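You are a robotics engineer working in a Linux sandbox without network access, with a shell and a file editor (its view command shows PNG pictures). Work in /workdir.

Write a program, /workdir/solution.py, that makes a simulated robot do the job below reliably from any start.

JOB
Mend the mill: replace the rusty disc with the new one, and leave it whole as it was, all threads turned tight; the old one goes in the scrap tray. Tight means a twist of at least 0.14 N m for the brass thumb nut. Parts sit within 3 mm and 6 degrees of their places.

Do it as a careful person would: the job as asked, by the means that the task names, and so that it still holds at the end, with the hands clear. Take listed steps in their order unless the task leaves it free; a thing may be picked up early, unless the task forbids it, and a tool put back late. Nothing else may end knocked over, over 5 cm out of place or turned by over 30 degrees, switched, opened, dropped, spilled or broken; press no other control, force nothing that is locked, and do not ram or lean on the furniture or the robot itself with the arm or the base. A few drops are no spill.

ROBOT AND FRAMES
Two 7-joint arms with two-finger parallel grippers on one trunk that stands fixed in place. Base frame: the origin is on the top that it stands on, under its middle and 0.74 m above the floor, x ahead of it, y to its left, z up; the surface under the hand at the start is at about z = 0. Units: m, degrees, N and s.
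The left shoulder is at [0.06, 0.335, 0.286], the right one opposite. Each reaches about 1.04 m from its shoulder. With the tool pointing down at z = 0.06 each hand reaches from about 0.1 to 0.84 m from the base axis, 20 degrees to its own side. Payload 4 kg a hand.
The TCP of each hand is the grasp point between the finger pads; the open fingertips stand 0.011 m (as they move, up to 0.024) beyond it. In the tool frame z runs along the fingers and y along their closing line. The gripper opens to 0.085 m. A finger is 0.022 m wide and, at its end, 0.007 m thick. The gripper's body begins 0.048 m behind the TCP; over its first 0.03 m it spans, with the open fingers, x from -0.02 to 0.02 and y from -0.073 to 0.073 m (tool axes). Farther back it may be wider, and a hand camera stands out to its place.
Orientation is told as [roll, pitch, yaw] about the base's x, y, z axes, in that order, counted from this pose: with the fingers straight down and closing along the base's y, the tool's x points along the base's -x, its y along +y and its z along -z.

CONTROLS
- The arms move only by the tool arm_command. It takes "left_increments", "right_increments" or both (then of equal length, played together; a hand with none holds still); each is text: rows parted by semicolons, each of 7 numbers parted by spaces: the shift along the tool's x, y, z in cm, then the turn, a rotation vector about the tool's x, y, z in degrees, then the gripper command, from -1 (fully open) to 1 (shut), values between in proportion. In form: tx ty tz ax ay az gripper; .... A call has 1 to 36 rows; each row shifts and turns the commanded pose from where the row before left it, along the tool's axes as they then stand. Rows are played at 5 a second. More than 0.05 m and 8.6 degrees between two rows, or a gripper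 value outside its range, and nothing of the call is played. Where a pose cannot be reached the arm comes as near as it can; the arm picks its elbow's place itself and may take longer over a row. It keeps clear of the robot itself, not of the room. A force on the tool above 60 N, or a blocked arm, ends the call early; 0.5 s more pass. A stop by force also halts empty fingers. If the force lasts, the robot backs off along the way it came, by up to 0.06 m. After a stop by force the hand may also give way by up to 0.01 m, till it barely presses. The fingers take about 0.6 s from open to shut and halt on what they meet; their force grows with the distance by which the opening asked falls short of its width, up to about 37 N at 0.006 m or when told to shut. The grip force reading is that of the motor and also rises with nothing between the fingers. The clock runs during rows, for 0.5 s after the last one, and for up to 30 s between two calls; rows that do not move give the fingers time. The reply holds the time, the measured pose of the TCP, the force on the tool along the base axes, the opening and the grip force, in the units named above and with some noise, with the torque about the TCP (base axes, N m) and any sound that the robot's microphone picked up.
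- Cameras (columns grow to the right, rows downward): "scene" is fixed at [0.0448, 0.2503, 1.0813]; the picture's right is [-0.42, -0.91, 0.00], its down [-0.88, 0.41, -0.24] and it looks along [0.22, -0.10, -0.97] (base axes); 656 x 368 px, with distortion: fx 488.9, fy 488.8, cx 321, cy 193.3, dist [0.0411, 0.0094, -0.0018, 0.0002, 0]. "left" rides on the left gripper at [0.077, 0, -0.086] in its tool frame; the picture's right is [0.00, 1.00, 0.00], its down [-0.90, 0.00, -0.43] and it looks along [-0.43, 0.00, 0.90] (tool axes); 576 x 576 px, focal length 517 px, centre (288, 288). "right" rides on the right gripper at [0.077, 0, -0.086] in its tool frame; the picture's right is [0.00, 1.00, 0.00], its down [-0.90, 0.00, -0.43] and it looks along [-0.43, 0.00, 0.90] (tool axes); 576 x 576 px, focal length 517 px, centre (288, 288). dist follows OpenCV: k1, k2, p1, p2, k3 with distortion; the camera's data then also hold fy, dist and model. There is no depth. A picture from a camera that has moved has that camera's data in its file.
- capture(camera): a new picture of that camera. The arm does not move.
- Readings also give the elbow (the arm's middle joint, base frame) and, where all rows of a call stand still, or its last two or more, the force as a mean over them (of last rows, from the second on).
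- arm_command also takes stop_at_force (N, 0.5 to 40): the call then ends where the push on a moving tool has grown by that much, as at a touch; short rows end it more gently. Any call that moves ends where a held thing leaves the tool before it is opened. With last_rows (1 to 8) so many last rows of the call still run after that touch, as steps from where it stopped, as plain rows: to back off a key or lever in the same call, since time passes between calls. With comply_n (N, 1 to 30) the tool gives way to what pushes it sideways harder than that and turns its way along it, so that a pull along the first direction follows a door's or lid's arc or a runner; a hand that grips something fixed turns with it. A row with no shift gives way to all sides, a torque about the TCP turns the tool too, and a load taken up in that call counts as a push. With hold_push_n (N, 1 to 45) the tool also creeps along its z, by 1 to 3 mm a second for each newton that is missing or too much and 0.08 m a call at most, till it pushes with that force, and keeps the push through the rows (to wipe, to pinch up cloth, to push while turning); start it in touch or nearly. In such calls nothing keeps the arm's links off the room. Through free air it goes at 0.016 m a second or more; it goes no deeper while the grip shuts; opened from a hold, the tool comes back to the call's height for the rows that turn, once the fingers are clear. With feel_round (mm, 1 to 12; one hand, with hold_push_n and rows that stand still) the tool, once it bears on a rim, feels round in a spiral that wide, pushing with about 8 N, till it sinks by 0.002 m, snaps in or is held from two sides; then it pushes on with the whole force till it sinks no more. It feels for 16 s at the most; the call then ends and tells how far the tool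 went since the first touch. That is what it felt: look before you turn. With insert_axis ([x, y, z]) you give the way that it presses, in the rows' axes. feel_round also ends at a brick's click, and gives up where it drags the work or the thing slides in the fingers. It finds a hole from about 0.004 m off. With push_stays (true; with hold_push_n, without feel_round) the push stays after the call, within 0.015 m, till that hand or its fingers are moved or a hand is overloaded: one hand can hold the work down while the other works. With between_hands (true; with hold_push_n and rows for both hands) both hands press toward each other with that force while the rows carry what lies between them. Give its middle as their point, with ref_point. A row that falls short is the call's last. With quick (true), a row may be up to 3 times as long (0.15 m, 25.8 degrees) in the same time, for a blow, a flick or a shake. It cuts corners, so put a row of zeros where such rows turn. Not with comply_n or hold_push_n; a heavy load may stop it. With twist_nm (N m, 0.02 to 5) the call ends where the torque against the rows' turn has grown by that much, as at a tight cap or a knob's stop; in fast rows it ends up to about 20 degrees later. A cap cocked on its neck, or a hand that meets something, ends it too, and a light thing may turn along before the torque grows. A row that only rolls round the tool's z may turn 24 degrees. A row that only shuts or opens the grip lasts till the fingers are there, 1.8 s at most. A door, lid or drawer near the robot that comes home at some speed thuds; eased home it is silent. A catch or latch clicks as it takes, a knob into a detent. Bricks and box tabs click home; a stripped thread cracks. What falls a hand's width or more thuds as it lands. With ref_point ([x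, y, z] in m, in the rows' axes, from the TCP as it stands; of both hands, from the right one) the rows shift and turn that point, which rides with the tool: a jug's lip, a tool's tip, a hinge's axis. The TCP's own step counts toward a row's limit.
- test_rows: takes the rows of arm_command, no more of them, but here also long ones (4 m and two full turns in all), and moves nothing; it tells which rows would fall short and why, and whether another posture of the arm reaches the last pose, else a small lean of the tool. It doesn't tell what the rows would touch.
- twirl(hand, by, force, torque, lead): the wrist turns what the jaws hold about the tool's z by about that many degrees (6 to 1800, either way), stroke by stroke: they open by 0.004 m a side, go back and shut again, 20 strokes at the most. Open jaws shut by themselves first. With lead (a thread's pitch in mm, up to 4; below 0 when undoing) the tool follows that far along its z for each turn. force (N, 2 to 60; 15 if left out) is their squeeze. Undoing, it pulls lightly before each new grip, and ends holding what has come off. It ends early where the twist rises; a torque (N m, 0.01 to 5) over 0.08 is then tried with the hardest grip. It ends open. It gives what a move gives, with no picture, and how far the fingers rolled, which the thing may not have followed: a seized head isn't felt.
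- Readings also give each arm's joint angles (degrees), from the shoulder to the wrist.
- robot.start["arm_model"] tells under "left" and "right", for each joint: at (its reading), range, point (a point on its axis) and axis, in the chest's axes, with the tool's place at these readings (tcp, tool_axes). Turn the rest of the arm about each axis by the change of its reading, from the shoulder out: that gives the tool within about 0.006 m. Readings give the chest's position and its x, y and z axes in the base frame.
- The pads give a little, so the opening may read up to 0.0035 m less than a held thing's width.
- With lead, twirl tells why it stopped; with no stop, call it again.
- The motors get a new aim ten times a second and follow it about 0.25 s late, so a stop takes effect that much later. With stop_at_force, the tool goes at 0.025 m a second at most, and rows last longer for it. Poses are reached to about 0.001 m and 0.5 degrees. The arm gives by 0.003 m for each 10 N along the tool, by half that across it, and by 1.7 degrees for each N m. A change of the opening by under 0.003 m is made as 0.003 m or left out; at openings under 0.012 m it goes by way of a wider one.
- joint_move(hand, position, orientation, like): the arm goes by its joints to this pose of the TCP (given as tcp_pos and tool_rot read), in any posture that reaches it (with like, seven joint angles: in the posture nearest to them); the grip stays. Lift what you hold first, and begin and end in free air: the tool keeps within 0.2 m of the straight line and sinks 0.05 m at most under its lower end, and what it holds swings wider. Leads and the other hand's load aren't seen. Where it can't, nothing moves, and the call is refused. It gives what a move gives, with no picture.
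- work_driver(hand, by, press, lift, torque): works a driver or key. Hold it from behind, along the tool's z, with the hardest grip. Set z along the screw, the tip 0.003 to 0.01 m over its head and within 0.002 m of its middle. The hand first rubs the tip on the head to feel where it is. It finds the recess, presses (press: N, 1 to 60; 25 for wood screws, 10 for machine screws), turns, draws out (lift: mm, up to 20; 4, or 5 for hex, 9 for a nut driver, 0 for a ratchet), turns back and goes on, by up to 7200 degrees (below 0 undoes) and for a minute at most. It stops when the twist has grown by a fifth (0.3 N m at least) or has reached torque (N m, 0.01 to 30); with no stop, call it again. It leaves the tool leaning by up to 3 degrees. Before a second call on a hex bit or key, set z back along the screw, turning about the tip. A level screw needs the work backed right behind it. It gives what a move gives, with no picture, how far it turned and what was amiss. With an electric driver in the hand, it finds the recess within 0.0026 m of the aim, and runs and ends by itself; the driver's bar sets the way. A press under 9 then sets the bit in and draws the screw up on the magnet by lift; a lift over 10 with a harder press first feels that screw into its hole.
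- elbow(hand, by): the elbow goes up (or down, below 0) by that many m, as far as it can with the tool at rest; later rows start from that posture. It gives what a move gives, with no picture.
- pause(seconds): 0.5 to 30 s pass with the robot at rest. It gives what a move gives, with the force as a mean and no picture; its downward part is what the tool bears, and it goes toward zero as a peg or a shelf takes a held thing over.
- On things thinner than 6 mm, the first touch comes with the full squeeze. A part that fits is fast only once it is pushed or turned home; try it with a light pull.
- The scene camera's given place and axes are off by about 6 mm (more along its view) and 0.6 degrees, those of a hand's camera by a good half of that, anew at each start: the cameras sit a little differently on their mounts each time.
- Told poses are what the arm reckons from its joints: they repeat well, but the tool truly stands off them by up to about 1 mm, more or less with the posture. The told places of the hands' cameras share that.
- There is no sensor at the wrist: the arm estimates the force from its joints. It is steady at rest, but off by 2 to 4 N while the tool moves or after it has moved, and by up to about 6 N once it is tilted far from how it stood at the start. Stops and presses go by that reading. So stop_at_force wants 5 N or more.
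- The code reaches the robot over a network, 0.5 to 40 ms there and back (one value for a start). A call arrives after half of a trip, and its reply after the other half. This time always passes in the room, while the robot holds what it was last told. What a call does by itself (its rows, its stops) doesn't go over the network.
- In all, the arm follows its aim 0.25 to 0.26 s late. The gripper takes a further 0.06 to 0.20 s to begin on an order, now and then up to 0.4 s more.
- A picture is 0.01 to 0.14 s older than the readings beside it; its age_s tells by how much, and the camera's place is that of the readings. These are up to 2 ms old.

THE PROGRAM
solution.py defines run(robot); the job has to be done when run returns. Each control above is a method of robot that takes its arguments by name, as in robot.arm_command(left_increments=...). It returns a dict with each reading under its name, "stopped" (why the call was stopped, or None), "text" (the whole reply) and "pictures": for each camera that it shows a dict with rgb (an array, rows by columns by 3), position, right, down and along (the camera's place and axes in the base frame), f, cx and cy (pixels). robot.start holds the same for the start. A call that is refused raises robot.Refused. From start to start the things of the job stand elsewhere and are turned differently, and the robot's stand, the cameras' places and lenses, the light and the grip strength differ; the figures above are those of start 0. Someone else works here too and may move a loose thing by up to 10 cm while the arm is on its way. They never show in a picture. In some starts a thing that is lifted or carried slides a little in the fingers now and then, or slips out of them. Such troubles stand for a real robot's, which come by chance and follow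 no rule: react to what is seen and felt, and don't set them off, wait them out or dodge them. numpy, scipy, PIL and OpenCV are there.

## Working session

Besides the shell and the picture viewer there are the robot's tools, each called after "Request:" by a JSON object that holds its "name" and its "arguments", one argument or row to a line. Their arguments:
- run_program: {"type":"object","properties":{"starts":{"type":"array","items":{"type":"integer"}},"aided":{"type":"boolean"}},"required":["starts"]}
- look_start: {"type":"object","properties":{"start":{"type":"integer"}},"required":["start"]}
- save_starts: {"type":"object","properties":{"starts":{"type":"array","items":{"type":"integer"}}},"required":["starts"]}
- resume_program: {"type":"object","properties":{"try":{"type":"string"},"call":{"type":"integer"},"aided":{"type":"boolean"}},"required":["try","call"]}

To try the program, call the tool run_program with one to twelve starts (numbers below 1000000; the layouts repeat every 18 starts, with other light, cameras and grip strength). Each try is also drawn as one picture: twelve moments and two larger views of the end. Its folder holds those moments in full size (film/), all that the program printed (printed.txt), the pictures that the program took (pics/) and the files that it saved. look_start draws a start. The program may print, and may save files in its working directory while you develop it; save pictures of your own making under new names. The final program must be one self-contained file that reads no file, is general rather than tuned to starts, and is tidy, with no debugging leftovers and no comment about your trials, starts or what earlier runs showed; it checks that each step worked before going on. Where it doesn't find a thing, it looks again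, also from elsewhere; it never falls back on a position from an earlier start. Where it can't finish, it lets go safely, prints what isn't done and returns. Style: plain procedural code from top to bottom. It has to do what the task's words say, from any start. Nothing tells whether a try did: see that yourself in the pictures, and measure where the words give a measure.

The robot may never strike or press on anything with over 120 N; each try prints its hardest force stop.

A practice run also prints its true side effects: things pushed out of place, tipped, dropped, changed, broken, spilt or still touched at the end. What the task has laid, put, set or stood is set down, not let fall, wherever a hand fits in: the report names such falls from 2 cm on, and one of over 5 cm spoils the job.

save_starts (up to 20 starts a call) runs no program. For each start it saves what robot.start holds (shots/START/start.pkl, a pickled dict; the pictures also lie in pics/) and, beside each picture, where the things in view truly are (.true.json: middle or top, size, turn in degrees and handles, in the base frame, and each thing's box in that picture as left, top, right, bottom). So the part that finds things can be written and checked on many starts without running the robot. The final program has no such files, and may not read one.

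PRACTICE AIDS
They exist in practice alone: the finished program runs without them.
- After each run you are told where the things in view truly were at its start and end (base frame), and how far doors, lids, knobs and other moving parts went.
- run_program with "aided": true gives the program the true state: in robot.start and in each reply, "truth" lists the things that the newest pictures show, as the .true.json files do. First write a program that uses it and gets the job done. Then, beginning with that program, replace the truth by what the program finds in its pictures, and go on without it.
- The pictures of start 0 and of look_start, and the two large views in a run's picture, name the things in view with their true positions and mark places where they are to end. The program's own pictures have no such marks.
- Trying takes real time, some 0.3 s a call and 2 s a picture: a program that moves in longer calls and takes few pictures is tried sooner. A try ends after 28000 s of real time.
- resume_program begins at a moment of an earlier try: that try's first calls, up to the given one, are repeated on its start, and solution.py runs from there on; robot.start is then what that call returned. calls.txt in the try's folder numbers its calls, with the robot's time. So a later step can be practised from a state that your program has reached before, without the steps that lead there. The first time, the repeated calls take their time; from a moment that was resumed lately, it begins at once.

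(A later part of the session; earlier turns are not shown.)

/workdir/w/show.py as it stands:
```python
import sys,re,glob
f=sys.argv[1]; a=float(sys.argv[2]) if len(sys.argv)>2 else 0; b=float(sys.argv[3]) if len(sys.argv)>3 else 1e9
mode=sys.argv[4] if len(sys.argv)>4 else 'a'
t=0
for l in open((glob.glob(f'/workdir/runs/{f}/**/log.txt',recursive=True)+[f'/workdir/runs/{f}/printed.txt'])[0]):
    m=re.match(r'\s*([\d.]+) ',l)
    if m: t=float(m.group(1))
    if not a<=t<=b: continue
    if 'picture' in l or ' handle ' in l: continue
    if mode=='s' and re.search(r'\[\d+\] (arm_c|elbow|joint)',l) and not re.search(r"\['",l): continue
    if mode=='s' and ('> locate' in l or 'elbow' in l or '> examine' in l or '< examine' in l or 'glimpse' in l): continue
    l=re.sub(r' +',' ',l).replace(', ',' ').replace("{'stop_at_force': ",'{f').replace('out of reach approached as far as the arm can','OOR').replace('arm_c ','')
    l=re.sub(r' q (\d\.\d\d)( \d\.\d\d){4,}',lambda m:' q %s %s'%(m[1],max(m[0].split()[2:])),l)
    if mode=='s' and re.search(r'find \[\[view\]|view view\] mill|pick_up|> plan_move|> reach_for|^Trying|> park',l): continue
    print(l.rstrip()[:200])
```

```bash
cd /workdir && cat w/s2.py
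```

```text
# ---------------------------------------------------------------- arms

DOWN = pose_of(turn=(0, 180, 0))
SIDE = {'left': 1, 'right': -1}
OPEN, WIDE = 0.042, 0.085
UPPER_ARM, FOREARM, WRIST_TO_TCP = 0.42, 0.314, 0.31

# The round pieces by which a part is gripped: their width, how far the fingertips reach past
# the grip point, and the grip points on their axes, the best one first.
DISC_HOLD = (0.0176, 0.0137, [(0, 0, 0.04), (0, 0, 0.024)])
HOLDS = {'nut': (0.030, 0.006, [(0, 0, 0.0113)]), 'old disc': DISC_HOLD, 'new disc': DISC_HOLD,
         'crank': (0.0254, 0.0107, [(0, 0, 0.042), (0, 0, 0.026)])}

# Where the sheet metal of a fallen part can be pinched; x points away from the edge, z across the sheet.
FACETS = (BLADE[1:] + BLADE[:-1]) / 2 * [0.77, 0.77, 1] * MM
DISC_RIM = pose_of([(-0.04, 0, 0.0014)])
RIMS = {'old disc': DISC_RIM, 'new disc': DISC_RIM,
        'crank': pose_of(FACETS, np.outer(heading(-FACETS), UP)) @ pose_of(turn=-10 * AHEAD)}


def opening_of(hand):
    return STATE['reply'][f'{hand}_grip_width']


def tool_pose(hand):
    turn = Rotation.from_euler('xyz', STATE['reply'][f'{hand}_tool_rot'], degrees=True)
    return pose_of(STATE['reply'][f'{hand}_tcp_pos'], turn.as_rotvec(degrees=True)) @ DOWN


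def load_of(hand):
    """The name of the part in this hand, if there is one."""
    return STATE['load']['name'] if STATE['load'].get('hand') == hand else None


def wrist_of(hand, tools):
    """From the shoulder to the wrist."""
    return tools[..., :3, 3] - WRIST_TO_TCP * tools[..., :3, 2] - STATE['shoulder'][hand]


def posture(hand, tools):
    """The angles that put the tool at these poses with the elbow straight up.

    They are the arm's swing, the bends of shoulder and elbow, and the wrist's twist, bend and roll.
    """
    def corner(a, b, opposite):
        return np.degrees(np.arccos(np.clip((a ** 2 + b ** 2 - opposite ** 2) / (2 * a * b), -1, 1)))

    wrist = wrist_of(hand, tools)
    span, swing = np.linalg.norm(wrist, axis=-1), heading(wrist)
    shoulder = np.degrees(np.arccos(wrist[..., 2] / span)) - corner(UPPER_ARM, span, FOREARM)
    elbow = 180 - corner(UPPER_ARM, FOREARM, span)
    forearm = pose_of(turn=swing[..., None] * UP) @ pose_of(turn=(shoulder + elbow)[..., None] * LEFT)
    rest = np.swapaxes(forearm, -1, -2) @ tools
    twist, bend, roll = heading(rest[..., :3, 2]), tilt_of(rest), heading(rest[..., 2, :3])
    return np.array([swing, shoulder, elbow, twist, bend, roll])


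def route(hand, start, goal):
    """25 poses that the tool passes when the joints turn evenly from the start to the goal."""
    swing, shoulder, elbow, twist, bend, roll = np.linspace(posture(hand, start), posture(hand, goal), 25).T
    tools = pose_of(STATE['shoulder'][hand])
    for angle, axis, length in ((swing, UP, 0), (shoulder, LEFT, UPPER_ARM), (elbow, LEFT, FOREARM),
                                (twist, UP, 0), (bend, LEFT, WRIST_TO_TCP), (180 - roll, UP, 0)):
        tools = tools @ pose_of(turn=np.outer(angle, axis)) @ pose_of(length * UP)
    return tools


def pointing_down(hand, position, roll):
    """The upright tool at a position, with the wrist rolled that far from the middle of its range."""
    yaw = heading(position - STATE['shoulder'][hand]) - 180 + roll
    return pose_of(position, yaw * UP) @ DOWN


def way(hand, goals, pace):
    """Poses on straight lines from the hand's aim through the goals, one for each row."""
    poses = [STATE['aim'][hand]]
    for goal in goals:
        shift = (goal - poses[-1])[:3, 3]
        turn = Rotation.from_matrix(goal[:3, :3] @ poses[-1][:3, :3].T).as_rotvec(degrees=True)
        count = int(max(np.linalg.norm(shift) / pace, np.linalg.norm(turn) / 8.4)) + 1
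        shares = np.arange(1, count + 1)[:, None] / count
        poses += list(nudged(poses[-1], shares * shift, shares * turn))
    return poses[1:]


def rows_for(hand, poses):
    """The rows that lead through the poses, and the aim that they end at."""
    aim, rows = STATE['aim'][hand], []
    for pose in poses:
        step = np.linalg.inv(aim) @ pose
        shift = np.round(100 * step[:3, 3], 2)
        turn = np.round(Rotation.from_matrix(step[:3, :3]).as_rotvec(degrees=True), 1)
        aim = aim @ pose_of(shift / 100, turn)
        rows.append(' '.join(f'{v:.3f}' for v in (*shift, *turn, 1 - 2 * STATE['jaws'][hand] / WIDE)))
    return rows, aim


def playable(hand, poses):
    """Asks the robot whether the hand can pass through the poses."""
    try:
        reply = STATE['robot'].test_rows(**{f'{hand}_increments': ';'.join(rows_for(hand, poses)[0])})
    except STATE['robot'].Refused:
        return False
    return 'every row is in reach' in reply['text']


def in_reach(hand, goals):
    """Whether the hand can go down to each of the goals in turn."""
    poses = [STATE['aim'][hand]]
    for goal in goals:
        poses += [*route(hand, poses[-1], raised(goal, 0.18))[6::6], goal, raised(goal, 0.18)]
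    return playable(hand, poses[1:])


def follow(hand, reply, aim):
    """Takes in the reply to a move and tells whether nothing stopped the hand. Notices a lost load."""
    STATE['reply'] = reply
    STATE['aim'][hand] = tool_pose(hand) if reply['stopped'] else aim
    name = load_of(hand)
    if name:
        STATE['at'][name] = tool_pose(hand) @ STATE['load']['held']
        if opening_of(hand) < STATE['load']['width'] - 0.005 or 'left the tool' in (reply['stopped'] or ''):
            STATE['load'] = {}
            raise Trouble(f'the {name} slipped out of the fingers')
    return not reply['stopped']


def play(hand, poses, **guard):
    """Moves through the poses and tells whether nothing stopped the hand."""
    for first in range(0, len(poses), 36):
        rows, aim = rows_for(hand, poses[first:first + 36])
        reply = STATE['robot'].arm_command(**{f'{hand}_increments': ';'.join(rows)}, **guard)
        if not follow(hand, reply, aim):
            return False
    return True


def set_jaws(hand, opening):
    if opening != STATE['jaws'][hand]:
        STATE['jaws'][hand] = opening
        play(hand, [STATE['aim'][hand]])


def move(hand, goal, pace=0.03, **guard):
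    """Moves straight to the goal and comes to rest there; tells whether nothing stopped the hand."""
    return play(hand, [*way(hand, [goal], pace), goal], **guard)


def check_arrival(hand, goal, unhindered):
    """How far the tool is off the goal, provided that it got there at all."""
    miss = (tool_pose(hand) - goal)[:3, 3]
    askew = Rotation.from_matrix(tool_pose(hand)[:3, :3].T @ goal[:3, :3]).magnitude()
    if not unhindered or np.linalg.norm(miss) > 0.012 or np.degrees(askew) > 6:
        STATE['aim'][hand] = tool_pose(hand)
        STATE['missed'][hand].append(goal)
        raise Trouble(f'the {hand} hand was held up on its way')
    return miss


def arrive(hand, goal, pace=0.03, within=0.003, **guard):
    """Moves straight to the goal and, unless it touches something, makes sure that the tool is there."""
    miss = check_arrival(hand, goal, move(hand, goal, pace, **guard))
    for _ in range(3):
        if np.linalg.norm(miss) > within and np.linalg.norm(STATE['reply'][f'{hand}_contact_force']) < 6:
            STATE['aim'][hand] = nudged(STATE['aim'][hand], 0.7 * miss)
            miss = check_arrival(hand, goal, move(hand, goal))


def swing_to(hand, goal):
    """Goes to the goal by the joints, which keeps the elbow up and so clear of walls and the other arm."""
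    side = SIDE[hand]
    joints = np.insert(posture(hand, goal), 2, 0) * [-side, 1, side, 1, side, 1, -side]
    turn = Rotation.from_matrix((goal @ DOWN)[:3, :3]).as_euler('xyz', degrees=True)
    try:
        reply = STATE['robot'].joint_move(hand=hand, position=goal[:3, 3].tolist(), orientation=turn.tolist(),
                                          like=joints.tolist())
    except STATE['robot'].Refused:
        check_arrival(hand, goal, playable(hand, [goal]) and move(hand, goal))
    else:
        check_arrival(hand, goal, follow(hand, reply, goal))


def creep(hand, goal, within=0.003):
    """Goes to the goal slowly enough to stop at a touch."""
    arrive(hand, goal, 0.005, within, stop_at_force=10)


def raised(pose, level):
    return nudged(pose, UP * max(0.0, level - pose[2, 3]))


def backed_off(tools, distance):
    return tools @ pose_of([0, 0, -distance])


def bare_table():
    """Which cells of the table's grid have been seen bare."""
    return cv2.medianBlur(np.uint8(STATE['bare']), 5)


def obstacles(without=None):
    """Points on all known things, and in mounds that stand for whatever else is not bare table."""
    skins = {name: outward(pose, SHAPES[name]['skin']) for name, pose in STATE['at'].items()}
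    cells, unknown = TABLE_GRID[..., :2], np.float32(1 - bare_table())
    for skin in skins.values():
        unknown *= cKDTree(skin[:, :2]).query(cells, distance_upper_bound=0.04)[0] > 0.04
    # Like the leaflet on its stand, a mound rises away from the mill and is steep on its other sides.
    inwards = STATE['at'].get('mill', np.eye(4))[:2, 3] - cells
    inwards /= np.linalg.norm(inwards, axis=-1, keepdims=True) + 1e-9
    depth = sum(0.01 * sample(unknown, 100 * (cells - cells[0, 0]) + step * inwards) for step in range(15))
    heights = cv2.dilate(1.85 * depth * unknown, np.ones((3, 3), np.uint8))[..., None]
    mounds = np.vstack([(TABLE_GRID + share * heights * UP)[::step, ::step].reshape(-1, 3)
                        for share, step in ((1, 2), (0.7, 3), (0.4, 3))])
    skins.pop(without, None)
    return np.vstack([mounds[mounds[:, 2] > 0.03], *skins.values()])


def safe_level(hand, poses):
    """The height of the TCP at which the hand and its load pass over everything along these poses."""
    def cells(points):
        return tuple(np.moveaxis(np.int32(100 * points[..., :2] + 150).clip(0, 299), -1, 0))

    name = load_of(hand)
    body = box_corners(hand_boxes(opening_of(hand))).reshape(-1, 3) + [0, 0, 0.018]
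    if name:
        body = np.vstack([body, outward(STATE['load']['held'], SHAPES[name]['skin'])])
    swept, points, skyline = outward(poses, body), obstacles(without=name), np.full((300, 300), 0.05)
    np.maximum.at(skyline, cells(points), points[:, 2])
    skyline = cv2.dilate(skyline, cv2.getStructuringElement(cv2.MORPH_ELLIPSE, (11, 11)))
    return (skyline[cells(swept)] - swept[..., 2] + poses[:, 2:3, 3]).max() + 0.012


def climb(hand, level):
    """Takes the hand straight up to a height, giving up as much of its lean as the wrist needs."""
    top = raised(STATE['aim'][hand], level)
    axis = towards(heading(top[:3, 2]) + 90)
    tops = nudged(top, turn=np.outer(np.linspace(0, 180 - tilt_of(top), 10), axis))
    creep(hand, tops[(strain(hand, tops) < NO_GO).argmax()])


def cross_over(hand, goal):
    """Takes the hand to, or over, the goal, passing above everything on the way."""
    poses = route(hand, STATE['aim'][hand], goal)
    level = safe_level(hand, poses)
    if STATE['aim'][hand][2, 3] < level - 0.002:
        climb(hand, level)
    poses[-1] = raised(goal, level)
    poses[:, 2, 3] = np.linspace(STATE['aim'][hand][2, 3], poses[-1, 2, 3], len(poses))
    # In short legs the joints keep the tool near that level.
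    lean, length = np.linalg.norm((poses[-1] - poses[0])[:3, 2:], axis=0)
    for leg in np.array_split(poses, int(max(length / 0.25, lean / 0.5)) + 1):
        swing_to(hand, leg[-1])


def other(hand):
    return 'left' if hand == 'right' else 'right'


def parking_spots(hand):
    """Places to park a hand, no farther out than the shoulder or the things: beyond may be a wall."""
    shoulder, side = STATE['shoulder'][hand], SIDE[hand]
    limit = max([side * shoulder[1], *(side * STATE['at'][name][1, 3] + 0.1 for name in STATE['sure'])])
    spots = [*shoulder[:2], 0.38] + np.array([0.3 * towards(side * angle) for angle in range(0, 76, 15)])
    return spots[side * spots[:, 1] <= limit]


def clearances(tools, spots):
    """The level distances of the hand at each tool pose, from fingers to wrist, to each spot."""
    ends = outward(tools, np.outer([0, -WRIST_TO_TCP], UP))
    return np.linalg.norm((ends[..., None, :] - spots)[..., :2], axis=-1).min(-2)


def park(hand, tool):
    """Parks a hand clear of the given pose."""
    spots = parking_spots(hand)
    spot = spots[np.minimum(clearances(tool, spots), 0.28).argmax()]
    if np.linalg.norm(spot - STATE['aim'][hand][:3, 3]) > 0.02:
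        cross_over(hand, pointing_down(hand, spot, 0))


def make_room(hand, tool):
    """Gets the other hand out of the way of this one, which is to go to the given pose."""
    if STATE['working'] != hand or clearances(tool, STATE['aim'][other(hand)][None, :3, 3])[0] < 0.26:
        park(other(hand), tool)
    STATE['working'] = hand


def handover(hand):
    """What speaks against going on with this hand: a change of hands takes time."""
    return 0.5 * (hand != STATE['working'])


# ---------------------------------------------------------------- choosing how to grip

NO_GO = 1000.0


def excess(value, limit, unit):
    return (np.maximum(value - limit, 0) / unit) ** 2


def strain(hand, tools):
    """How awkward each tool pose is for the arm; NO_GO and more where it is out of reach."""
    _, shoulder, _, twist, bend, roll = posture(hand, tools)
    span, lean = np.linalg.norm(wrist_of(hand, tools), axis=-1), 180 - tilt_of(tools)
    tips = outward(tools, np.array([[0, 0, 0], [0.105, 0, -0.1], [0, 0, -0.2]]))
    posts = np.min([np.linalg.norm((tips - post)[..., :2], axis=-1).min(-1)
                    for post in (np.zeros(3), *STATE['shoulder'].values())], axis=0)
    # The forearm must not reach across the front of the other shoulder, nor meet the other hand.
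    across = np.linalg.norm(wrist_of(other(hand), tools)[..., :2], axis=-1)
    room = clearances(tools, parking_spots(other(hand))).max(-1)
    beyond = ((span < 0.248) | (span > 0.728) | (abs(twist) > 100) | (bend > 115) | (abs(roll) > 165)
              | (lean > 66) | (posts < 0.09) | (across < 0.27) | (room < 0.16))
    like_missed = sum(np.linalg.norm((tools - goal) * [1, 1, 1, 3], axis=(-2, -1)) < 0.45
                      for goal in STATE['missed'][hand])
    return (excess(0.3, span, 0.045) + excess(span, 0.66, 0.04) + excess(-5, shoulder, 3.5)
            + excess(abs(twist), 45, 25) + excess(12, bend, 4) + excess(bend, 95, 12)
            + excess(abs(roll), 110, 30) + abs(roll) / 400 + excess(0.17, posts, 0.03) + excess(lean, 0, 30)
            + excess(0.35, across, 0.04) + excess(0.26, room, 0.03) + 3 * like_missed + NO_GO * beyond)


def crowding(tools, points=()):
    """How near the open hand comes to the table and the points on its way in; NO_GO where it touches."""
    boxes, up = hand_boxes(OPEN), tools[..., 2, :3]
    boxes[-2:] += np.array([[-0.005], [0.005]])
    gaps = tools[..., 2, 3] + (up @ boxes.mean(1).T - abs(up) @ np.ptp(boxes, axis=1).T / 2).min(-1)
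    if len(points):
        along = outward(tools, np.outer([-0.03, -0.17, -0.31], UP)).reshape(-1, 3)
        points = points[cKDTree(along).query(points, distance_upper_bound=0.15)[0] < 0.15]
    for first in range(0, len(tools) if len(points) else 0, 200):
        some = slice(first, first + 200)
        x, y, z = np.moveaxis(inward(tools[some], points).astype(np.float32), -1, 0)
        for low, high in boxes.astype(np.float32):
            gap = np.max([low[0] - x, x - high[0], low[1] - y, y - high[1], z - high[2]], axis=0)
            gaps[some] = np.minimum(gaps[some], gap.min(1))
    return excess(0.005, gaps, 0.0015) + NO_GO * (gaps < 0.001)


def grips_of(name):
    """Tool poses in a part's frame that hold it by a round piece, open and shut, and doubts about each."""
    _, bite, points = HOLDS[name]
    spins = np.arange(-180, 180, 15) if name == 'crank' else [0]
    asides = [0, -0.004, 0.004] + [-0.008, 0.008] * (name == 'nut')
    rank, spin, lean, aside, short = combinations(range(len(points)), spins, np.arange(-180, 180, 7.5),
                                                  asides, [0, 0.003])
    shift = np.column_stack([aside, 0 * aside, bite - short - fingertip(OPEN)])
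    grips = (pose_of(np.array(points)[rank], np.outer(spin, UP)) @ pose_of(turn=np.outer(lean, LEFT))
             @ DOWN @ pose_of(shift))
    # Leaning one way, the hand's camera sees the part and its base only from the side.
    sidelong = np.clip((-lean - 15) / 6, 0, 8)
    return grips, grips, (16 * rank + abs(spin) / 60 + np.minimum(abs(lean) / 12, 2.5) + sidelong
                          + (aside / 0.004) ** 4 + short / 0.002)


def pinches_of(name):
    """Tool poses that straddle a part's sheet metal, the same once it lies flat in the pads, and doubts."""
    rim, slant, skew, flip = combinations(range(len(RIMS[name])), range(-100, 101, 25), range(-45, 46, 15),
                                          [90, -90])
    edges = RIMS[name][rim] @ pose_of(turn=np.outer(slant, UP))
    jaws = pose_of(-0.012 * UP, np.outer(flip, UP))
    grips, flat = (edges @ pose_of(turn=np.outer(90 + angle, LEFT)) @ jaws for angle in (skew, 0 * skew))
    return grips, flat, abs(skew) / 15 + abs(slant) / 50


def grip_point(name, held):
    """The grip point at which a part is held; held is the part's pose in the tool frame."""
    return min(HOLDS[name][2], key=lambda point: np.linalg.norm((held @ pose_of(point))[:3, 3] - 0.012 * UP))


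def twins(name, pose):
    """The poses in which a part looks the same as in this one."""
    return pose @ pose_of(turn=np.outer([0] if name == 'crank' else np.arange(0, 360, 15), UP))


def places(name, base):
    """The poses in which a part can be set down on a base or on the table, and how unwelcome each is."""
    if base != 'table':
        yaws = [STATE['crank yaw']] if (name, base) == ('crank', 'mill') else np.arange(0, 360, 15)
        return STATE['at'][base] @ pose_of(SEATS[name][base] * UP, np.outer(yaws, UP)), np.zeros(len(yaws))
    skin, spots, points = SHAPES[name]['skin'], TABLE_GRID[::4, ::4].reshape(-1, 3), obstacles(without=name)
    room = np.minimum(0.01 * cv2.distanceTransform(bare_table(), cv2.DIST_L2, 5)[::4, ::4].ravel(),
                      cKDTree(points[:, :2]).query(spots[:, :2])[0])
    room -= np.linalg.norm(skin[:, :2], axis=1).max()
    dislike = (np.linalg.norm((spots - STATE['at'][name][:3, 3])[:, :2], axis=1) / 0.15
               + excess(0.09, room, 0.02) + NO_GO * (room < 0.025))
    spot, yaw = combinations(np.argsort(dislike)[:50], np.arange(0, 360, 30))
    flat, options = pose_of(spots[spot], np.outer(yaw, UP)), []
    # A part that has landed upside down is righted in stages, with a new grip after each.
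    tilts = [0, 30, 45, 60] + {'nut': [90, 105, 180], 'crank': [135]}.get(name, [])
    spin = 180 - heading(STATE['at'][name][2, :3]) if name == 'crank' else 0
    home = STATE['at']['tray' if name == 'old disc' else 'mill'][:3, 3] + 0.1 * UP
    onward = {hand: min(strain(hand, pointing_down(hand, home, 0)), 30) for hand in SIDE}
    for tilt in {*tilts, *np.negative(tilts)}:
        turn = pose_of(turn=tilt * LEFT) @ pose_of(turn=spin * UP)
        lean = np.sign(tilt) * 40 * (abs(tilt) > 60)
        regrips = nudged(flat, 0.04 * UP) @ pose_of(turn=lean * LEFT) @ DOWN
        strains = [strain(hand, regrips @ pose_of(turn=flip * UP)) + onward[hand]
                   for hand in SIDE for flip in (0, 180)]
        costs = dislike[spot] + abs(tilt) / 2 + np.min(strains, axis=0)
        if lean:
            costs += crowding(nudged(regrips, 0.02 * UP), points)
        best = np.argsort(costs)[:130]
        options.append((nudged(flat[best] @ turn, -outward(turn, skin)[:, 2].min() * UP), costs[best]))
    return [np.concatenate(column) for column in zip(*options)]


def easiest(hand, poses, dislike, grips, points):
    """For each grip the pose of the part that suits the hand best, and what that costs."""
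    if len(grips) * len(poses) > 50000:
        halves = [easiest(hand, poses, dislike, some, points) for some in np.array_split(grips, 2)]
        return [np.concatenate(column) for column in zip(*halves)]
    tools = poses[None] @ grips[:, None]
    costs = strain(hand, tools) + dislike + NO_GO * (strain(hand, backed_off(tools, 0.08)) >= NO_GO)
    # Only the best poses, and a thinning choice of the others, are checked against the points.
    ranks = np.arange(min(len(poses), 60))
    ranks += ranks ** 4 * (len(poses) - len(ranks)) // 60 ** 4
    order = np.argsort(costs + crowding(tools), axis=1)[:, ranks]
    rows = np.arange(len(grips))[:, None]
    tools, costs = tools[rows, order], costs[rows, order]
    if (costs < NO_GO).any():
        costs[costs < NO_GO] += crowding(tools[costs < NO_GO], points)
    return poses[order[rows[:, 0], costs.argmin(1)]], costs.min(1)


def refuge(name, base):
    """Where a part can be put down to be gripped anew on its way to the base."""
    if name == 'crank':
        return 'rest' if base == 'mill' else 'mill'
    return 'table'


def plans_for(hand, name, stop, pinch, limit):
    """The best ways for a hand to take a part to a stop, if picking it up costs less than the limit."""
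    grips, holds, doubts = pinches_of(name) if pinch else grips_of(name)
    starts, costs = easiest(hand, twins(name, STATE['at'][name]), 0.0, grips, obstacles())
    able = costs + doubts < limit
    if not able.any():
        return []
    ends, more = easiest(hand, *places(name, stop), holds[able], obstacles(without=name))
    ways = zip((costs + doubts)[able] + more + handover(hand), starts[able], grips[able], holds[able], ends)
    return [{'cost': cost, 'hand': hand, 'stop': stop, 'pinch': pinch,
             'start': start, 'grip': grip, 'hold': hold, 'end': end}
            for cost, start, grip, hold, end in sorted(ways, key=lambda way: way[0])[:12]]


def plan_move(name, base):
    """Chooses a hand and a grip that get the part to the base, or else to a stop on the way there."""
    options = [(base, False, 0), (refuge(name, base), False, 20), ('table', False, 40)]
    plans = []
    for stop, pinch, detour in options + [('table', True, 38)] * (name in RIMS):
        for hand in SIDE:
            limit = min([NO_GO] + [plan['cost'] + 15 for plan in plans]) - detour
            if limit > 0:
                plans += [dict(plan, cost=plan['cost'] + detour)
                          for plan in plans_for(hand, name, stop, pinch, limit)]
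    for plan in sorted(plans, key=lambda plan: plan['cost']):
        if plan['cost'] < NO_GO:
            tools = [plan['start'] @ plan['grip'], plan['end'] @ plan['hold']]
            make_room(plan['hand'], tools[0])
            if in_reach(plan['hand'], tools):
                STATE['at'][name] = plan['start']
                return plan
    raise Trouble(f'the fingers cannot get at the {name}')
```

```bash
cd /workdir && cat w/s1.py
```

```text
"""Mend the food mill: swap its rusty disc for the new one and screw it together again.

Poses are 4 x 4 matrices in the base frame. A part's own frame has its origin at the
foot of its bore and z up the bore; the crank's x points to its knob.
"""
import cv2
import numpy as np
from scipy.spatial import cKDTree
from scipy.spatial.transform import Rotation

MM = 0.001
AHEAD, LEFT, UP = np.eye(3)
RANDOM = np.random.default_rng(0)
TABLE_GRID = np.dstack(np.meshgrid(np.arange(-0.1, 1.1, 0.01), np.arange(-0.7, 0.8, 0.01), [0.0]))

# What is known so far: the robot, its last reply and where the things are.
STATE = {}


class Trouble(Exception):
    """A step did not work out, but can be tried again."""


class Stuck(Exception):
    """The job cannot be finished."""


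class Buried(Stuck):
    """The nut has fallen into the bowl, and the fingers cannot get it out."""


# ---------------------------------------------------------------- poses

def pose_of(position=(0, 0, 0), turn=(0, 0, 0)):
    """Pose (or stack of poses) from a position and a rotation vector in degrees."""
    position, turn = np.broadcast_arrays(np.asarray(position, float), np.asarray(turn, float))
    pose = np.zeros(position.shape[:-1] + (4, 4))
    pose[..., :3, :3] = Rotation.from_rotvec(turn.reshape(-1, 3), degrees=True).as_matrix().reshape(
        pose[..., :3, :3].shape)
    pose[..., :3, 3] = position
    pose[..., 3, 3] = 1
    return pose


def standing(place, z=0.0, yaw=0.0):
    return pose_of([place[0], place[1], z], [0, 0, yaw])


def nudged(pose, shift=(0, 0, 0), turn=(0, 0, 0)):
    """The pose shifted along, and turned about, the base axes through its own origin."""
    change = pose_of(shift, turn)
    result = change @ pose
    result[..., :3, 3] = pose[..., :3, 3] + change[..., :3, 3]
    return result


def outward(pose, points):
    return points @ np.swapaxes(pose[..., :3, :3], -1, -2) + pose[..., None, :3, 3]


def inward(pose, points):
    return (points - pose[..., None, :3, 3]) @ pose[..., :3, :3]


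def heading(vector):
    return np.degrees(np.arctan2(vector[..., 1], vector[..., 0]))


def towards(angle):
    return np.array([np.cos(np.radians(angle)), np.sin(np.radians(angle)), 0.0])


def wrapped(angle, middle=0.0):
    return middle + (angle - middle + 180) % 360 - 180


def tilt_of(pose):
    return np.degrees(np.arccos(np.clip(pose[..., 2, 2], -1, 1)))


def combinations(*choices):
    """Every combination of the choices, as one flat array for each."""
    return [column.ravel() for column in np.meshgrid(*choices)]


def apart(a, b):
    """Level distance between two poses."""
    return np.linalg.norm(a[:2, 3] - b[:2, 3])


# ---------------------------------------------------------------- shapes, in mm
# An edge point is a row: place, direction, radius. With a radius it stands for the side
# of a round rod, wherever the camera sees that side.

def ring(z, radius, count, x=0.0):
    a = np.linspace(0, 2 * np.pi, count, endpoint=False)
    return np.column_stack([x + radius * np.cos(a), radius * np.sin(a), z + 0 * a,
                            -np.sin(a), np.cos(a), 0 * a, 0 * a])


def path(corners, count, radius=0.0):
    corners = np.array(corners, float)
    return np.array([[*(a + t * (b - a)), *((b - a) / np.linalg.norm(b - a)), r]
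                     for a, b in zip(corners, corners[1:])
                     for t in np.linspace(0.12, 0.88, count) for r in sorted({-radius, radius})])


def oblong(z, x, y, count):
    return path([(x, y, z), (-x, y, z), (-x, -y, z), (x, -y, z), (x, y, z)], count)


def upright_rod(low, high, radius, count, x=0.0):
    return path([(x, 0, low), (x, 0, high)], count, radius)


def shape(grain, edges, colours, solids=(), bulk=()):
    """grain: the coarsest useful resolution. solids: upright cylinders (x, low, high, radius)."""
    skin = [ring(z, r, int(r) + 8, x) for x, low, high, r in solids
            for z in np.linspace(low, high, int(high - low) // 6 + 2)]
    return {'grain': grain * MM,
            'edges': np.vstack(edges) * [MM, MM, MM, 1, 1, 1, MM],
            'colours': {name: np.vstack(rows)[:, :3] * MM for name, rows in colours.items()},
            'solids': np.array(solids).reshape(-1, 4) * MM,
            'skin': np.vstack([*skin, *bulk, *edges])[:, :3] * MM}


def disc_shape(colour):
    return shape(6, [ring(2.7, 52.5, 60), ring(0, 52.5, 16), ring(50, 7.55, 20), ring(50, 4.65, 16),
                     ring(0, 4.65, 8), upright_rod(5, 48, 8.8, 5)],
                 {colour: [ring(2, 47, 12), ring(2, 26, 6), upright_rod(10, 50, 0, 3)]},
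                 [(0, 0, 2.7, 52.5), (0, 2.7, 50, 8.8)], [ring(2.7, r, r) for r in (20, 31, 42)])


BLADE = np.array([[*(49.46 * towards(a)[:2]), z]
                  for a, z in zip(np.linspace(100, 260, 7), np.linspace(4.1, 22.4, 7))])
ARM = [(13, 0, 29.3), (43, 0, 29.3), (62.3, 0, 52)]
HANDLE = [(-106, 0, 97), (-176, 0, 97)]
LEGS = [ring(z, 5 if z > 10 else 8, 8) + [*((95 - z / 3) * towards(a)), 0, 0, 0, 0]
        for a in (90, 210, 330) for z in range(6, 70, 8)]
SHAPES = {
    'mill': shape(6, [ring(105.1, 91.2, 80), ring(104.1, 84, 80)], {'steel': [ring(104.6, 87, 24)]},
                  bulk=[ring(z, r, 70) for z, r in ((53, 55), (63, 62), (73, 68), (83, 74), (93, 79))]
                  + [ring(z, 3, 4) for z in range(58, 119, 5)] + [ring(97, 12, 8, -170)]
                  + [path(HANDLE, 8) + [0, y, 8, 0, 0, 0, 0] for y in (-9, 9)]
                  + LEGS),
    'handle': shape(4, [path([(-x, 0, 97), (-x - 12, 0, 97)], 4, r)
                        for x, r in ((93, 3.6), (117, 10.6), (129, 11), (141, 11.3), (153, 11.7))],
                    {'brown': [path(HANDLE, 6)]}),
    'nut': shape(2.5, [ring(18, 14.9, 40), ring(18, 4.2, 16), ring(4.6, 14.9, 28), ring(0, 8.8, 24),
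                       ring(0, 4.4, 16), upright_rod(4.6, 18, 15, 3), upright_rod(0, 4.6, 8.8, 3)],
                 {'brass': [ring(17, 11, 8), ring(5, 11, 8)]}, [(0, 4.6, 18, 14.9), (0, 0, 4.6, 8.8)]),
    'crank': shape(5, [path(BLADE, 8), *[path([c * [0.35, 0.35, 1], c], 8) for c in BLADE[::6]],
                       ring(52, 12.7, 28), ring(52, 4.9, 18), ring(1, 12.7, 12), ring(1, 10, 12),
                       upright_rod(22, 50, 13, 6), path(ARM, 9, 3), ring(86.2, 8, 14, 62.3),
                       ring(77, 12, 14, 62.3), upright_rod(65, 77, 11.8, 5, 62.3)],
                   {'red': [ring(66, 7, 4, 62.3), ring(79, 7, 4, 62.3)],
                    'steel': [BLADE * [0.8, 0.8, 1], np.array([[0, 0, 25], [0, 0, 45]])]},
                   [(0, 1, 52, 12.7), (62.3, 66, 77, 12), (62.3, 56, 86.2, 8)],
                   [path(BLADE * [k, k, 1], 3) for k in (0.5, 0.75)]),
    'old disc': disc_shape('rust'),
    'new disc': disc_shape('steel'),
    'rest': shape(5, [oblong(10.2, 55, 50, 14), ring(60, 7, 16), upright_rod(15, 58, 8, 4)],
                  {'wood': [oblong(10, 46, 41, 4)]}, [(0, 10, 60, 7)], [oblong(10, 30, 28, 6)]),
    'tray': shape(7, [oblong(21, 80, 80, 14)], {'blue': [oblong(10, 70, 70, 5)]},
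                  bulk=[oblong(22, 76, 76, 20), oblong(4, 25, 25, 3)]),
}

# Colours as ranges of log(red / green) and log(blue / green), counted from the table's.
COLOURS = {'brass': ((-0.3, -3.0), (0.3, -0.15)), 'red': ((0.5, 0.1), (3.0, 0.7)),
           'rust': ((0.15, -0.15), (0.55, 0.4)), 'steel': ((-0.3, 0.25), (-0.05, 0.62)),
           'wood': ((0.025, 0.05), (0.12, 0.17)), 'blue': ((-0.8, 0.72), (-0.33, 1.3)),
           'brown': ((0.03, 0.08), (0.35, 0.42))}


def fingertip(opening):
    """How far the fingertips stand beyond the TCP."""
    return np.interp(opening, [0.04, 0.06, 0.085], [0.0237, 0.0205, 0.011])


def hand_boxes(opening):
    """The hand as boxes (low corner, high corner) in the tool frame: fingers, wrist, body, camera."""
    y, z = opening / 2, fingertip(opening)
    finger = np.array([[(-0.011, y, z - 0.04), (0.011, y + 0.008, z)],
                       [(-0.014, y + 0.004, z - 0.06), (0.014, y + 0.02, z - 0.019)],
                       [(-0.02, y, -0.078), (0.02, min(y + 0.04, 0.073), z - 0.045)]])
    boxes = [np.sort(box * [1, side, 1], axis=0) for box in finger for side in (1, -1)]
    return np.array(boxes + [[(-0.07, -0.07, -0.38), (0.07, 0.07, -0.23)],
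                             [(-0.04, -0.055, -0.23), (0.04, 0.055, -0.078)],
                             [(0.04, -0.025, -0.13), (0.105, 0.025, -0.07)]])


def box_corners(boxes):
    return np.stack([boxes[:, [i, j, k], [0, 1, 2]] for i in (0, 1) for j in (0, 1) for k in (0, 1)], 1)


# ---------------------------------------------------------------- pictures

def make_view(camera, picture):
    """A picture made ready for measuring: undistorted, with its colours and the fingers masked."""
    rgb, f = np.ascontiguousarray(picture['rgb']), picture['f']
    lens = np.array([[f, 0, picture['cx']], [0, f, picture['cy']], [0, 0, 1.0]])
    if picture.get('dist') is not None:
        true_lens = lens.copy()
        true_lens[1, 1] = picture.get('fy', f)
        rgb = cv2.undistort(rgb, true_lens, np.array(picture['dist'], float), None, lens)
    told = pose_of(picture['position'])
    told[:3, :3] = Rotation.from_matrix(
        np.column_stack([picture['right'], picture['down'], picture['along']])).as_matrix()
    view = {'camera': camera, 'told': told, 'f': f, 'middle': lens[:2, 2] - 0.5, 'maps': {},
            'image': cv2.GaussianBlur(rgb.astype(np.float32), (0, 0), 0.7),
            'free': np.pad(np.ones(np.subtract(rgb.shape[:2], 6), np.float32), 3)}

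    logs = np.log(cv2.GaussianBlur(view['image'], (0, 0), 0.8) + 4)
    tint = logs[..., [0, 2]] - logs[..., [1]]
    table = cv2.inRange(tint, (0.0, -0.6), (0.3, -0.3)) > 0
    if table.mean() > 0.2 or (table.any() and camera not in STATE['table tint']):
        STATE['table tint'][camera] = np.median(tint[table], axis=0)
    view['tint'] = (tint - STATE['table tint'].get(camera, (0.15, -0.44))).astype(np.float32)
    # Brass in a glare looks pale, as its red and green are clipped.
    green, blue = view['image'][..., 1], view['image'][..., 2]
    view['tint'][(green > 235) & (blue < green - 12)] = (0, -1)

    if camera != 'scene':
        for corners in box_corners(hand_boxes(opening_of(camera))[:6]):
            blank_out(view, outward(tool_pose(camera), corners))
    return view


def blank_out(view, points):
    """Marks the part of the picture that a body with these points covers as unusable."""
    hull = cv2.convexHull(np.int32(project(view, points)))
    cv2.fillConvexPoly(view['free'], hull, 0)
    cv2.polylines(view['free'], [hull], True, 0, 5)


def camera_pose(view):
    return view['told'] @ STATE['mount'][view['camera']]


def project(view, points):
    seen = inward(camera_pose(view), points)
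    return seen[..., :2] / np.maximum(seen[..., 2:], 0.01) * view['f'] + view['middle']


def sample(image, pixels):
    """Values of an image at an array (rows, columns, 2) of pixels."""
    return cv2.remap(image, pixels.astype(np.float32), None, cv2.INTER_LINEAR)


def hidden(points, eye, solids):
    """Which points lie behind one of the solids; points and eye are in the solids' frame."""
    sight = eye - points
    rise = np.where(abs(sight[..., 2]) < 1e-9, 1e-9, sight[..., 2])
    run = (sight[..., :2] ** 2).sum(-1) + 1e-12
    covered = np.zeros(points.shape[:-1], bool)
    for x, low, high, radius in solids:
        a, b = (low + 0.4 * MM - points[..., 2]) / rise, (high - 0.4 * MM - points[..., 2]) / rise
        first, last = np.maximum(np.minimum(a, b), 0), np.minimum(np.maximum(a, b), 1)
        offset = points[..., :2] - [x, 0]
        nearest = np.clip(-(offset * sight[..., :2]).sum(-1) / run, first, last)
        miss = ((offset + nearest[..., None] * sight[..., :2]) ** 2).sum(-1)
        covered |= (first < last) & (miss < (radius - 0.4 * MM) ** 2)
    return covered


def outline(view, name, poses):
    """A thing's edge points at each pose: places, pixels, normals, and which of them show."""
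    edges = SHAPES[name]['edges']
    eye = inward(poses, camera_pose(view)[None, :3, 3])
    along, radius = edges[:, 3:6], edges[:, 6:]
    out = eye - edges[:, :3]
    out -= (out * along).sum(-1, keepdims=True) * along
    distance = np.linalg.norm(out, axis=-1, keepdims=True) + 1e-9
    near = np.minimum(abs(radius) / distance, 1)
    local = edges[:, :3] + (radius * np.sqrt(1 - near ** 2) * np.cross(along, out)
                            + abs(radius) * near * out) / distance
    points = outward(poses, local)
    pixels = project(view, points)
    step = project(view, outward(poses, local + 0.1 * MM * along)) - pixels
    normals = step[..., ::-1] * [1, -1] / (np.linalg.norm(step, axis=-1, keepdims=True) + 1e-9)
    facing = (near[..., 0] < 0.7) & ~hidden(local, eye, SHAPES[name]['solids'])
    return points, pixels, normals, facing & (sample(view['free'], pixels) > 0.9), facing


def coarse_maps(view, name, shrink):
    """A smaller picture's edge directions (as doubled angles) and its masks of a thing's colours."""
    if (name, shrink) not in view['maps']:
        def small(image):
            return cv2.resize(image, None, fx=1 / shrink, fy=1 / shrink, interpolation=cv2.INTER_AREA)
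        masks = {colour: small(view['free'] * (cv2.inRange(view['tint'], *COLOURS[colour]) > 0))
                 for colour in SHAPES[name]['colours']}
        layers = np.dstack([small(view['image']), *(40 * mask for mask in masks.values())])
        dx, dy = (cv2.Sobel(layers, -1, *order) / 8 for order in ((1, 0), (0, 1)))
        size = np.sqrt((dx ** 2 + dy ** 2).sum(-1, keepdims=True)) + 1e-6
        angles = np.dstack([(dx ** 2 - dy ** 2).sum(-1), (2 * dx * dy).sum(-1)]) / (size * (size + 4))
        view['maps'][name, shrink] = cv2.GaussianBlur(angles, (0, 0), 0.6), masks
    return view['maps'][name, shrink]


def colour_match(view, name, poses, shrink=1):
    """How much of a thing, at each pose, shows its own colours; what is not in view counts a third."""
    shares = []
    for colour, mask in coarse_maps(view, name, shrink)[1].items():
        pixels = project(view, outward(poses, SHAPES[name]['colours'][colour]))
        unseen = 1 - sample(view['free'], pixels)
        shares.append((sample(mask, (pixels + 0.5) / shrink - 0.5) + unseen / 3).mean(-1))
    return np.mean(shares, axis=0)


def likeness(views, name, poses, grain):
    """How well each pose explains the views, judged at a resolution of `grain` metres."""
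    total = np.zeros(len(poses))
    for view in views:
        distance = np.median(np.linalg.norm(poses[:, :3, 3] - camera_pose(view)[:3, 3], axis=1))
        shrink = 2 ** int(np.clip(np.round(np.log2(0.7 * grain * view['f'] / distance)), 0, 4))
        for start in range(0, len(poses), 1000):
            some = poses[start:start + 1000]
            _, pixels, n, shown, facing = outline(view, name, some)
            angles = sample(coarse_maps(view, name, shrink)[0], (pixels + 0.5) / shrink - 0.5)
            agree = angles[..., 0] * (n[..., 0] ** 2 - n[..., 1] ** 2) + 2 * angles[..., 1] * n.prod(-1)
            total[start:start + 1000] += ((agree * shown).sum(1) / facing.sum(1).clip(20)
                                          + 0.5 * colour_match(view, name, some, shrink))
    return total / len(views)


def edge_offsets(view, pixels, normals, reach):
    """For each point the way along its normal to the best edge within reach, and whether there is one."""
    steps = np.arange(-reach - 1, reach + 1.1, 0.5)
    line = pixels[:, None] + steps[:, None] * normals[:, None]
    aside = normals[:, None, ::-1] * [1, -1]
    strips = [sample(view['image'], line + k * aside) for k in (-1, 0, 1)]
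    profile = np.mean(strips, axis=0)
    across = np.linalg.norm(profile[:, 2:] - profile[:, :-2], axis=2)
    lengthwise = np.linalg.norm(strips[2] - strips[0], axis=2)[:, 2:-2] / 2
    before, here, after = across[:, :-2], across[:, 1:-1], across[:, 2:]
    peaks = (here >= before) & (here > after) & (here > 2.5) & (here > 2 * lengthwise)
    merit = peaks * np.minimum(here, 20) * np.exp(-(steps[2:-2] / reach) ** 2)
    best = np.arange(len(pixels)), merit.argmax(1)
    fine = (before - after)[best] / np.minimum((before - 2 * here + after)[best], -1e-6) / 4
    return steps[2:-2][best[1]] + fine.clip(-0.25, 0.25), merit[best] > 0


def edge_equations(view, name, pose, reach):
    """Weighted equations that move a thing's edge points onto the edges seen, and how many fit."""
    points, pixels, normals, shown, _ = (a[0] for a in outline(view, name, pose[None]))
    offsets, found = edge_offsets(view, pixels, normals, reach)
    use = shown & found
    pull = np.column_stack([((project(view, points + 1e-5 * axis) - pixels) * normals).sum(1) / 1e-5
                            for axis in np.eye(3)])
    weight = use / np.sqrt(1 + (4 * offsets / reach) ** 2) / max(1.5, reach)
    return points, pull * weight[:, None], offsets * weight, (use & (abs(offsets) < 0.9)).sum(), shown.sum()


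def by_pose(points, pull, origin):
    """The equations' coefficients for a shift (m) and a turn (degrees) about the origin."""
    return np.hstack([pull, np.radians(np.cross(points - origin, pull))])


def refine(views, name, pose, slack, reaches=(6, 4, 3, 2, 1.5)):
    """Fits a pose to the edges. slack: how far each of its six freedoms may be off (m, degrees).

    Returns the pose and the share of the thing's visible edge points that lie on edges.
    """
    slack, moved = np.array(slack, float), np.zeros(6)
    for reach in (*reaches, reaches[-1]):
        parts = [edge_equations(view, name, pose, reach) for view in views]
        rows = np.vstack([by_pose(p[0], p[1], pose[:3, 3]) for p in parts]) * slack
        step = np.linalg.solve(rows.T @ rows + np.eye(6), rows.T @ np.hstack([p[2] for p in parts]) - moved)
        moved += step
        pose = nudged(pose, *np.split(step * slack, 2))
    return pose, sum(p[3] for p in parts) / max(sum(p[4] for p in parts), 30)


def best_of(fits):
    return max(fits, key=lambda fit: fit[1])


ROUGH_ROUNDS = [(1.6, 200), (1.6, 150), (1.3, 100), (1, 70)]
FINE_ROUNDS = [(1, 50), (1, 40), (0.7, 30), (0.7, 20), (0.5, 15), (0.35, 10), (0.25, 6)]


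def grow(views, name, poses, slack):
    """The best fit that can be grown from the given trial poses, and its quality (0 to 1)."""
    grain = SHAPES[name]['grain']
    swing = np.degrees(1 / np.linalg.norm(SHAPES[name]['skin'], axis=1).max())
    tumbled = bool(min(slack[3:]) > 5)
    # Each column of poses is a family that climbs by itself; the less promising ones drop out.
    poses = poses[None]
    for size, keep in ROUGH_ROUNDS * tumbled + FINE_ROUNDS:
        scores = likeness(views, name, poses.reshape(-1, 4, 4), size * grain).reshape(poses.shape[:2])
        families = np.argsort(-scores.max(0))[:keep]
        best = poses[scores.argmax(0)[families], families]
        spread = np.minimum(size * grain * np.repeat([0.5, 0.7 * swing], 3), slack)
        jitter = RANDOM.normal(size=(24, len(best), 6)) * spread
        jitter[0] = 0
        poses = nudged(best, jitter[..., :3], jitter[..., 3:])
        if tumbled:
            poses[-4:] = best @ pose_of(turn=RANDOM.normal(0, 15, (4, len(best), 1)) * UP)
    pose, quality = best_of(refine(views, name, pose, slack) for pose in best)
    # A fit can catch on a nearby edge, most of all in its distance from the camera: hops set it free.
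    ray = pose[:3, 3] - camera_pose(views[0])[:3, 3]
    hops = RANDOM.normal(size=(30, 6)) * np.minimum(3 * spread, slack)
    hops[::2, :3] += np.outer(RANDOM.uniform(-2, 2, 15), ray / np.linalg.norm(ray)) * slack[:3]
    for hop in hops if slack[4] else ():
        pose, quality = best_of([(pose, quality), refine(views, name, nudged(pose, hop[:3], hop[3:]), slack)])
    return pose, quality


def search(views, name, poses, slack):
    """Grows a fit from those trial poses at which the thing shows its colours."""
    def match(poses):
        return np.mean([colour_match(view, name, poses) for view in views], axis=0)

    matches = np.concatenate([match(some) for some in np.array_split(poses, len(poses) // 20000 + 1)])
    order = np.argsort(-matches)[:30000]
    poses = poses[order[matches[order] > 0.36]]
    if not len(poses):
        return None, 0.0
    pose, quality = grow(views, name, poses, slack)
    return pose, quality * (match(pose[None])[0] > 0.36)


def calibrate(views, trials):
    """Finds how a hand's camera truly sits from views of the mill's rim at different wrist rolls.

    trials are trial poses of the mill. Tells whether the views agree in the end.
    """
    camera = views[0]['camera']
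    seen = [search([view], 'mill', trials, [0.005, 0.005, 0.005, 0, 0, 0])[0] for view in views]
    if any(pose is None for pose in seen):
        return False
    rows = np.vstack([np.hstack([np.eye(3, 2), -view['told'][:3, :3]]) for view in views])
    first = np.linalg.lstsq(rows, np.hstack([pose[:3, 3] for pose in seen]), rcond=None)[0]
    mill, STATE['mount'][camera] = standing(first), pose_of(first[2:])

    slack = np.array([0.01, 0.01, 0.004, 0.004, 0.005, 0.4, 0.4, 0.4])
    moved = np.zeros(8)
    for reach in (7, 5, 3, 2, 2, 1.5, 1.5):
        rows, wanted, good, shown = [], [], 0, 0
        for view in views:
            points, pull, offsets, fitting, count = edge_equations(view, 'mill', mill, reach)
            own = camera_pose(view)
            rows.append(np.hstack([pull[:, :2], -by_pose(inward(own, points), pull @ own[:3, :3], 0)]))
            wanted.append(offsets)
            good, shown = good + fitting, shown + count
        rows = np.vstack(rows) * slack
        step = np.linalg.solve(rows.T @ rows + np.eye(8), rows.T @ np.hstack(wanted) - moved)
        moved += step
        step *= slack
        mill = nudged(mill, [*step[:2], 0])
        STATE['mount'][camera] = STATE['mount'][camera] @ pose_of(step[2:5], step[5:])
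    agreed = good > 0.65 * max(shown, 100)
    if not agreed:
        STATE['mount'][camera] = np.eye(4)
    return agreed
```

```bash
cd /workdir && ls runs/053_start2069 runs/053_start2069/pics | head -40; cat w/pic.py | head -40
```

```text
runs/053_start2069:
calls.txt
film
film.png
log.txt
pics
printed.txt
solution.py

runs/053_start2069/pics:
000_left.json
000_left.png
000_right.json
000_right.png
000_scene.json
000_scene.png
001_scene.json
001_scene.png
008_left.json
008_left.png
011_left.json
011_left.png
014_left.json
014_left.png
016_left.json
016_left.png
019_left.json
019_left.png
022_left.json
022_left.png
024_left.json
024_left.png
027_left.json
027_left.png
030_left.json
030_left.png
033_left.json
033_left.png
036_left.json
036_left.png
import sys,re,glob
# pic.py RUN t : file of the picture taken at time t
def pic(run,t):
    fs=sorted(f for f in glob.glob(f'/workdir/runs/{run}/pics/*.png') if not f.split('/')[-1].startswith('000'))
    ts=[float(l.split()[0]) for l in open((glob.glob(f'/workdir/runs/{run}/**/log.txt',recursive=True)+[f'/workdir/runs/{run}/printed.txt'])[0]) if re.search(r'\] picture',l)]
    assert len(fs)==len(ts),(len(fs),len(ts))
    return [f for f,x in zip(fs,ts) if abs(x-t)<0.06]
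if __name__=='__main__' and len(sys.argv)>2 and 'pic.py' in sys.argv[0]:
    for t in sys.argv[2:]: print(*pic(sys.argv[1],float(t)))
```

View /workdir/runs/053_start2069/pics/001_scene.png

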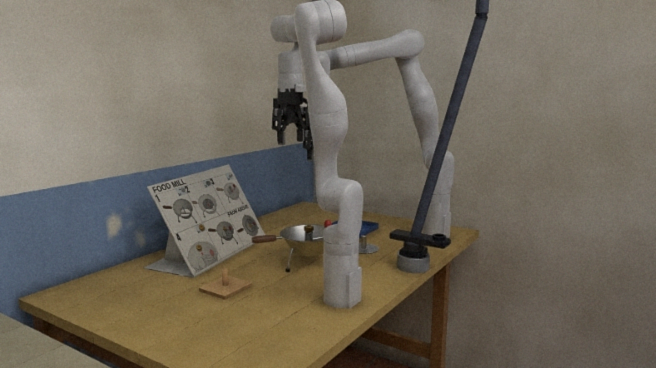

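```bash
cd /workdir && python3 w/show.py 053_start2056 1740 1800 a | cut -c1-220 | head -70
```

```text
1746.2 [561] joint r 1 [494.3 2.0 339.8] [-0.2 0.0 107.9] F [-0.9 -1.3 -0.3] Tz 0.06 w 0.0851 q [38 33 2 54 -1 92 -108] e [244 -189 636]
1748.0 [563] joint r 1 [494.6 2.3 209.0] [0.0 0.1 108.0] F [0.2 1.3 0.4] Tz 0.06 w 0.0851 q [37 36 0 72 0 70 -108] e [261 -181 623]
1754.3 [565] joint r 1 [494.5 2.2 210.3] [0.1 0.0 -142.1] F [-1.0 0.0 1.6] Tz 0.1 w 0.0851 q [36 36 -2 72 1 70 0] e [264 -186 624]
1760.6 [567] joint r 1 [494.9 1.9 210.1] [0.1 -0.1 -32.1] F [-0.9 -1.1 0.7] Tz 0.04 w 0.0851 q [35 36 -2 72 1 70 109] e [266 -188 624]
1760.6 - calibrate [[view view view view view view] arr(11200 4 4)] = True [-3.16 -1.7 -4.21] [-0.19 0.02 0.05] 4.4s
1760.6 - find [[view view view view view view] mill [0.495 0.002 0. ] 0.15] = [(493.9 2.6 0.0 y0.0 t0.0) 0.917] TRUE c(450 14 59) y-8.0 t0 z[0.0 0.118] 1.9s
1760.6 < examine_mill = [(493.9 2.6 0.0 y-8.2 t0.0) 0.917] 7.1s
1770.7 [569] joint r 1 [388.0 -51.6 195.9] [0.1 0.0 -83.5] F [-0.7 0.1 1.1] Tz 0.06 w 0.0851 q [41 22 2 99 0 57 57] e [186 -224 672]
1774.1 [570] joint r 1 [261.9 -141.0 181.8] [0.0 0.3 -134.9] F [0.8 -0.7 0.2] Tz 0.05 w 0.0851 q [45 5 2 126 0 47 2] e [94 -303 703]
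1775.2 [571] r 1 [262.2 -140.9 181.9] [0.0 0.3 -134.9] F [0.8 -0.8 0.1] Tz 0.05 w 0.0424 q [45 5 2 126 0 47 2] e [94 -303 703]
1779.0 [572] r 16 {f10} [262.5 -141.3 108.5] [-0.1 0.1 -134.9] F [0.8 -0.8 1.0] Tz 0.01 w 0.0424 q [41 16 -1 133 0 30 1] e [152 -256 690]
1779.0 - track [view nut 0.25] = True (261.3 -140.5 0.0 y-135.0 t0.0) q 0.91 TRUE c(262 -140 9) y110.0 t0 z[0.0 0.018]
1783.1 [574] r 18 {f10} [261.8 -140.7 28.9] [-0.1 0.1 -134.9] F [-0.8 -1.5 -0.1] Tz 0.06 w 0.0424 q [42 30 0 138 1 10 1] e [222 -188 647]
1783.1 - track [view nut 0.25] = True (261.1 -140.7 0.0 y-135.0 t0.0) q 0.90 TRUE c(262 -140 9) y110.0 t0 z[0.0 0.018]
1784.1 [576] r 2 {f10} [261.6 -140.8 28.9] [-0.1 0.1 -134.9] F [-0.8 -1.6 -0.1] Tz 0.06 w 0.0424 q [42 30 0 138 1 10 1] e [222 -188 647]
1785.0 [577] r 1 [261.7 -140.8 28.9] [-0.1 0.1 -134.9] F [-0.4 -1.6 0.0] Tz 0.05 w 0.0296 q [42 30 0 138 1 10 1] e [222 -188 647]
1785.0 < pick_up = mill 8.4s
1785.0 > locate [mill]
1785.0 > set_down [mill]
1789.0 [578] r 17 {f10} [261.1 -140.9 103.4] [-0.1 0.1 -134.9] F [-0.7 -0.2 -0.7] Tz 0.1 w 0.0296 q [41 17 -1 134 0 28 1] e [156 -252 687]
1789.7 [579] joint r 1 [261.0 -141.0 103.2] [-0.1 0.1 -134.9] F [-0.8 -0.3 -0.7] Tz 0.1 w 0.0296 q [41 17 -1 134 0 28 1] e [156 -252 687]
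1789.7 - measure_load [view nut] = None (260.8 -141.4 74.0 y-135.0 t0.2) held(-0.5 0.2 29.2 y-179.9 t179.9) q 0.92 TRUE c(262 -140 84) y110.0 t0 z[0.075 0.093]
1792.0 [581] r 20 {f10} [261.0 -141.2 147.1] [-0.1 0.2 -134.9] F [0.3 0.9 0.2] Tz 0.04 w 0.0203 q [41 10 -2 130 0 39 1] e [120 -283 700] ['heard: thud' 'stopped in row 10 (right hand): the held thing 
1792.0 > recover [nut the nut slipped out of the fingers]
Trying again: the nut slipped out of the fingers.
1792.9 [582] r 1 [261.0 -141.2 147.1] [-0.1 0.2 -134.9] F [0.3 0.9 0.3] Tz 0.02 w 0.0424 q [41 10 -2 130 0 39 1] e [120 -283 700]
1796.0 [583] r 13 {f10} [260.8 -141.1 207.5] [-0.1 0.2 -134.9] F [-0.6 0.3 -0.2] Tz -0.07 w 0.0424 q [40 3 -2 123 0 52 2] e [81 -319 706]
1796.0 > locate [mill]
1796.0 > examine [mill (493.9 2.6 0.0 y-8.2 t0.0)]
1796.0 > examine_mill [right [0.494 0.003 0. ]]
1797.6 [584] r 1 [260.8 -141.1 207.3] [-0.1 0.2 -134.9] F [-0.6 0.3 -0.2] Tz -0.07 w 0.0848 q [40 3 -2 123 0 52 2] e [81 -319 706]
```

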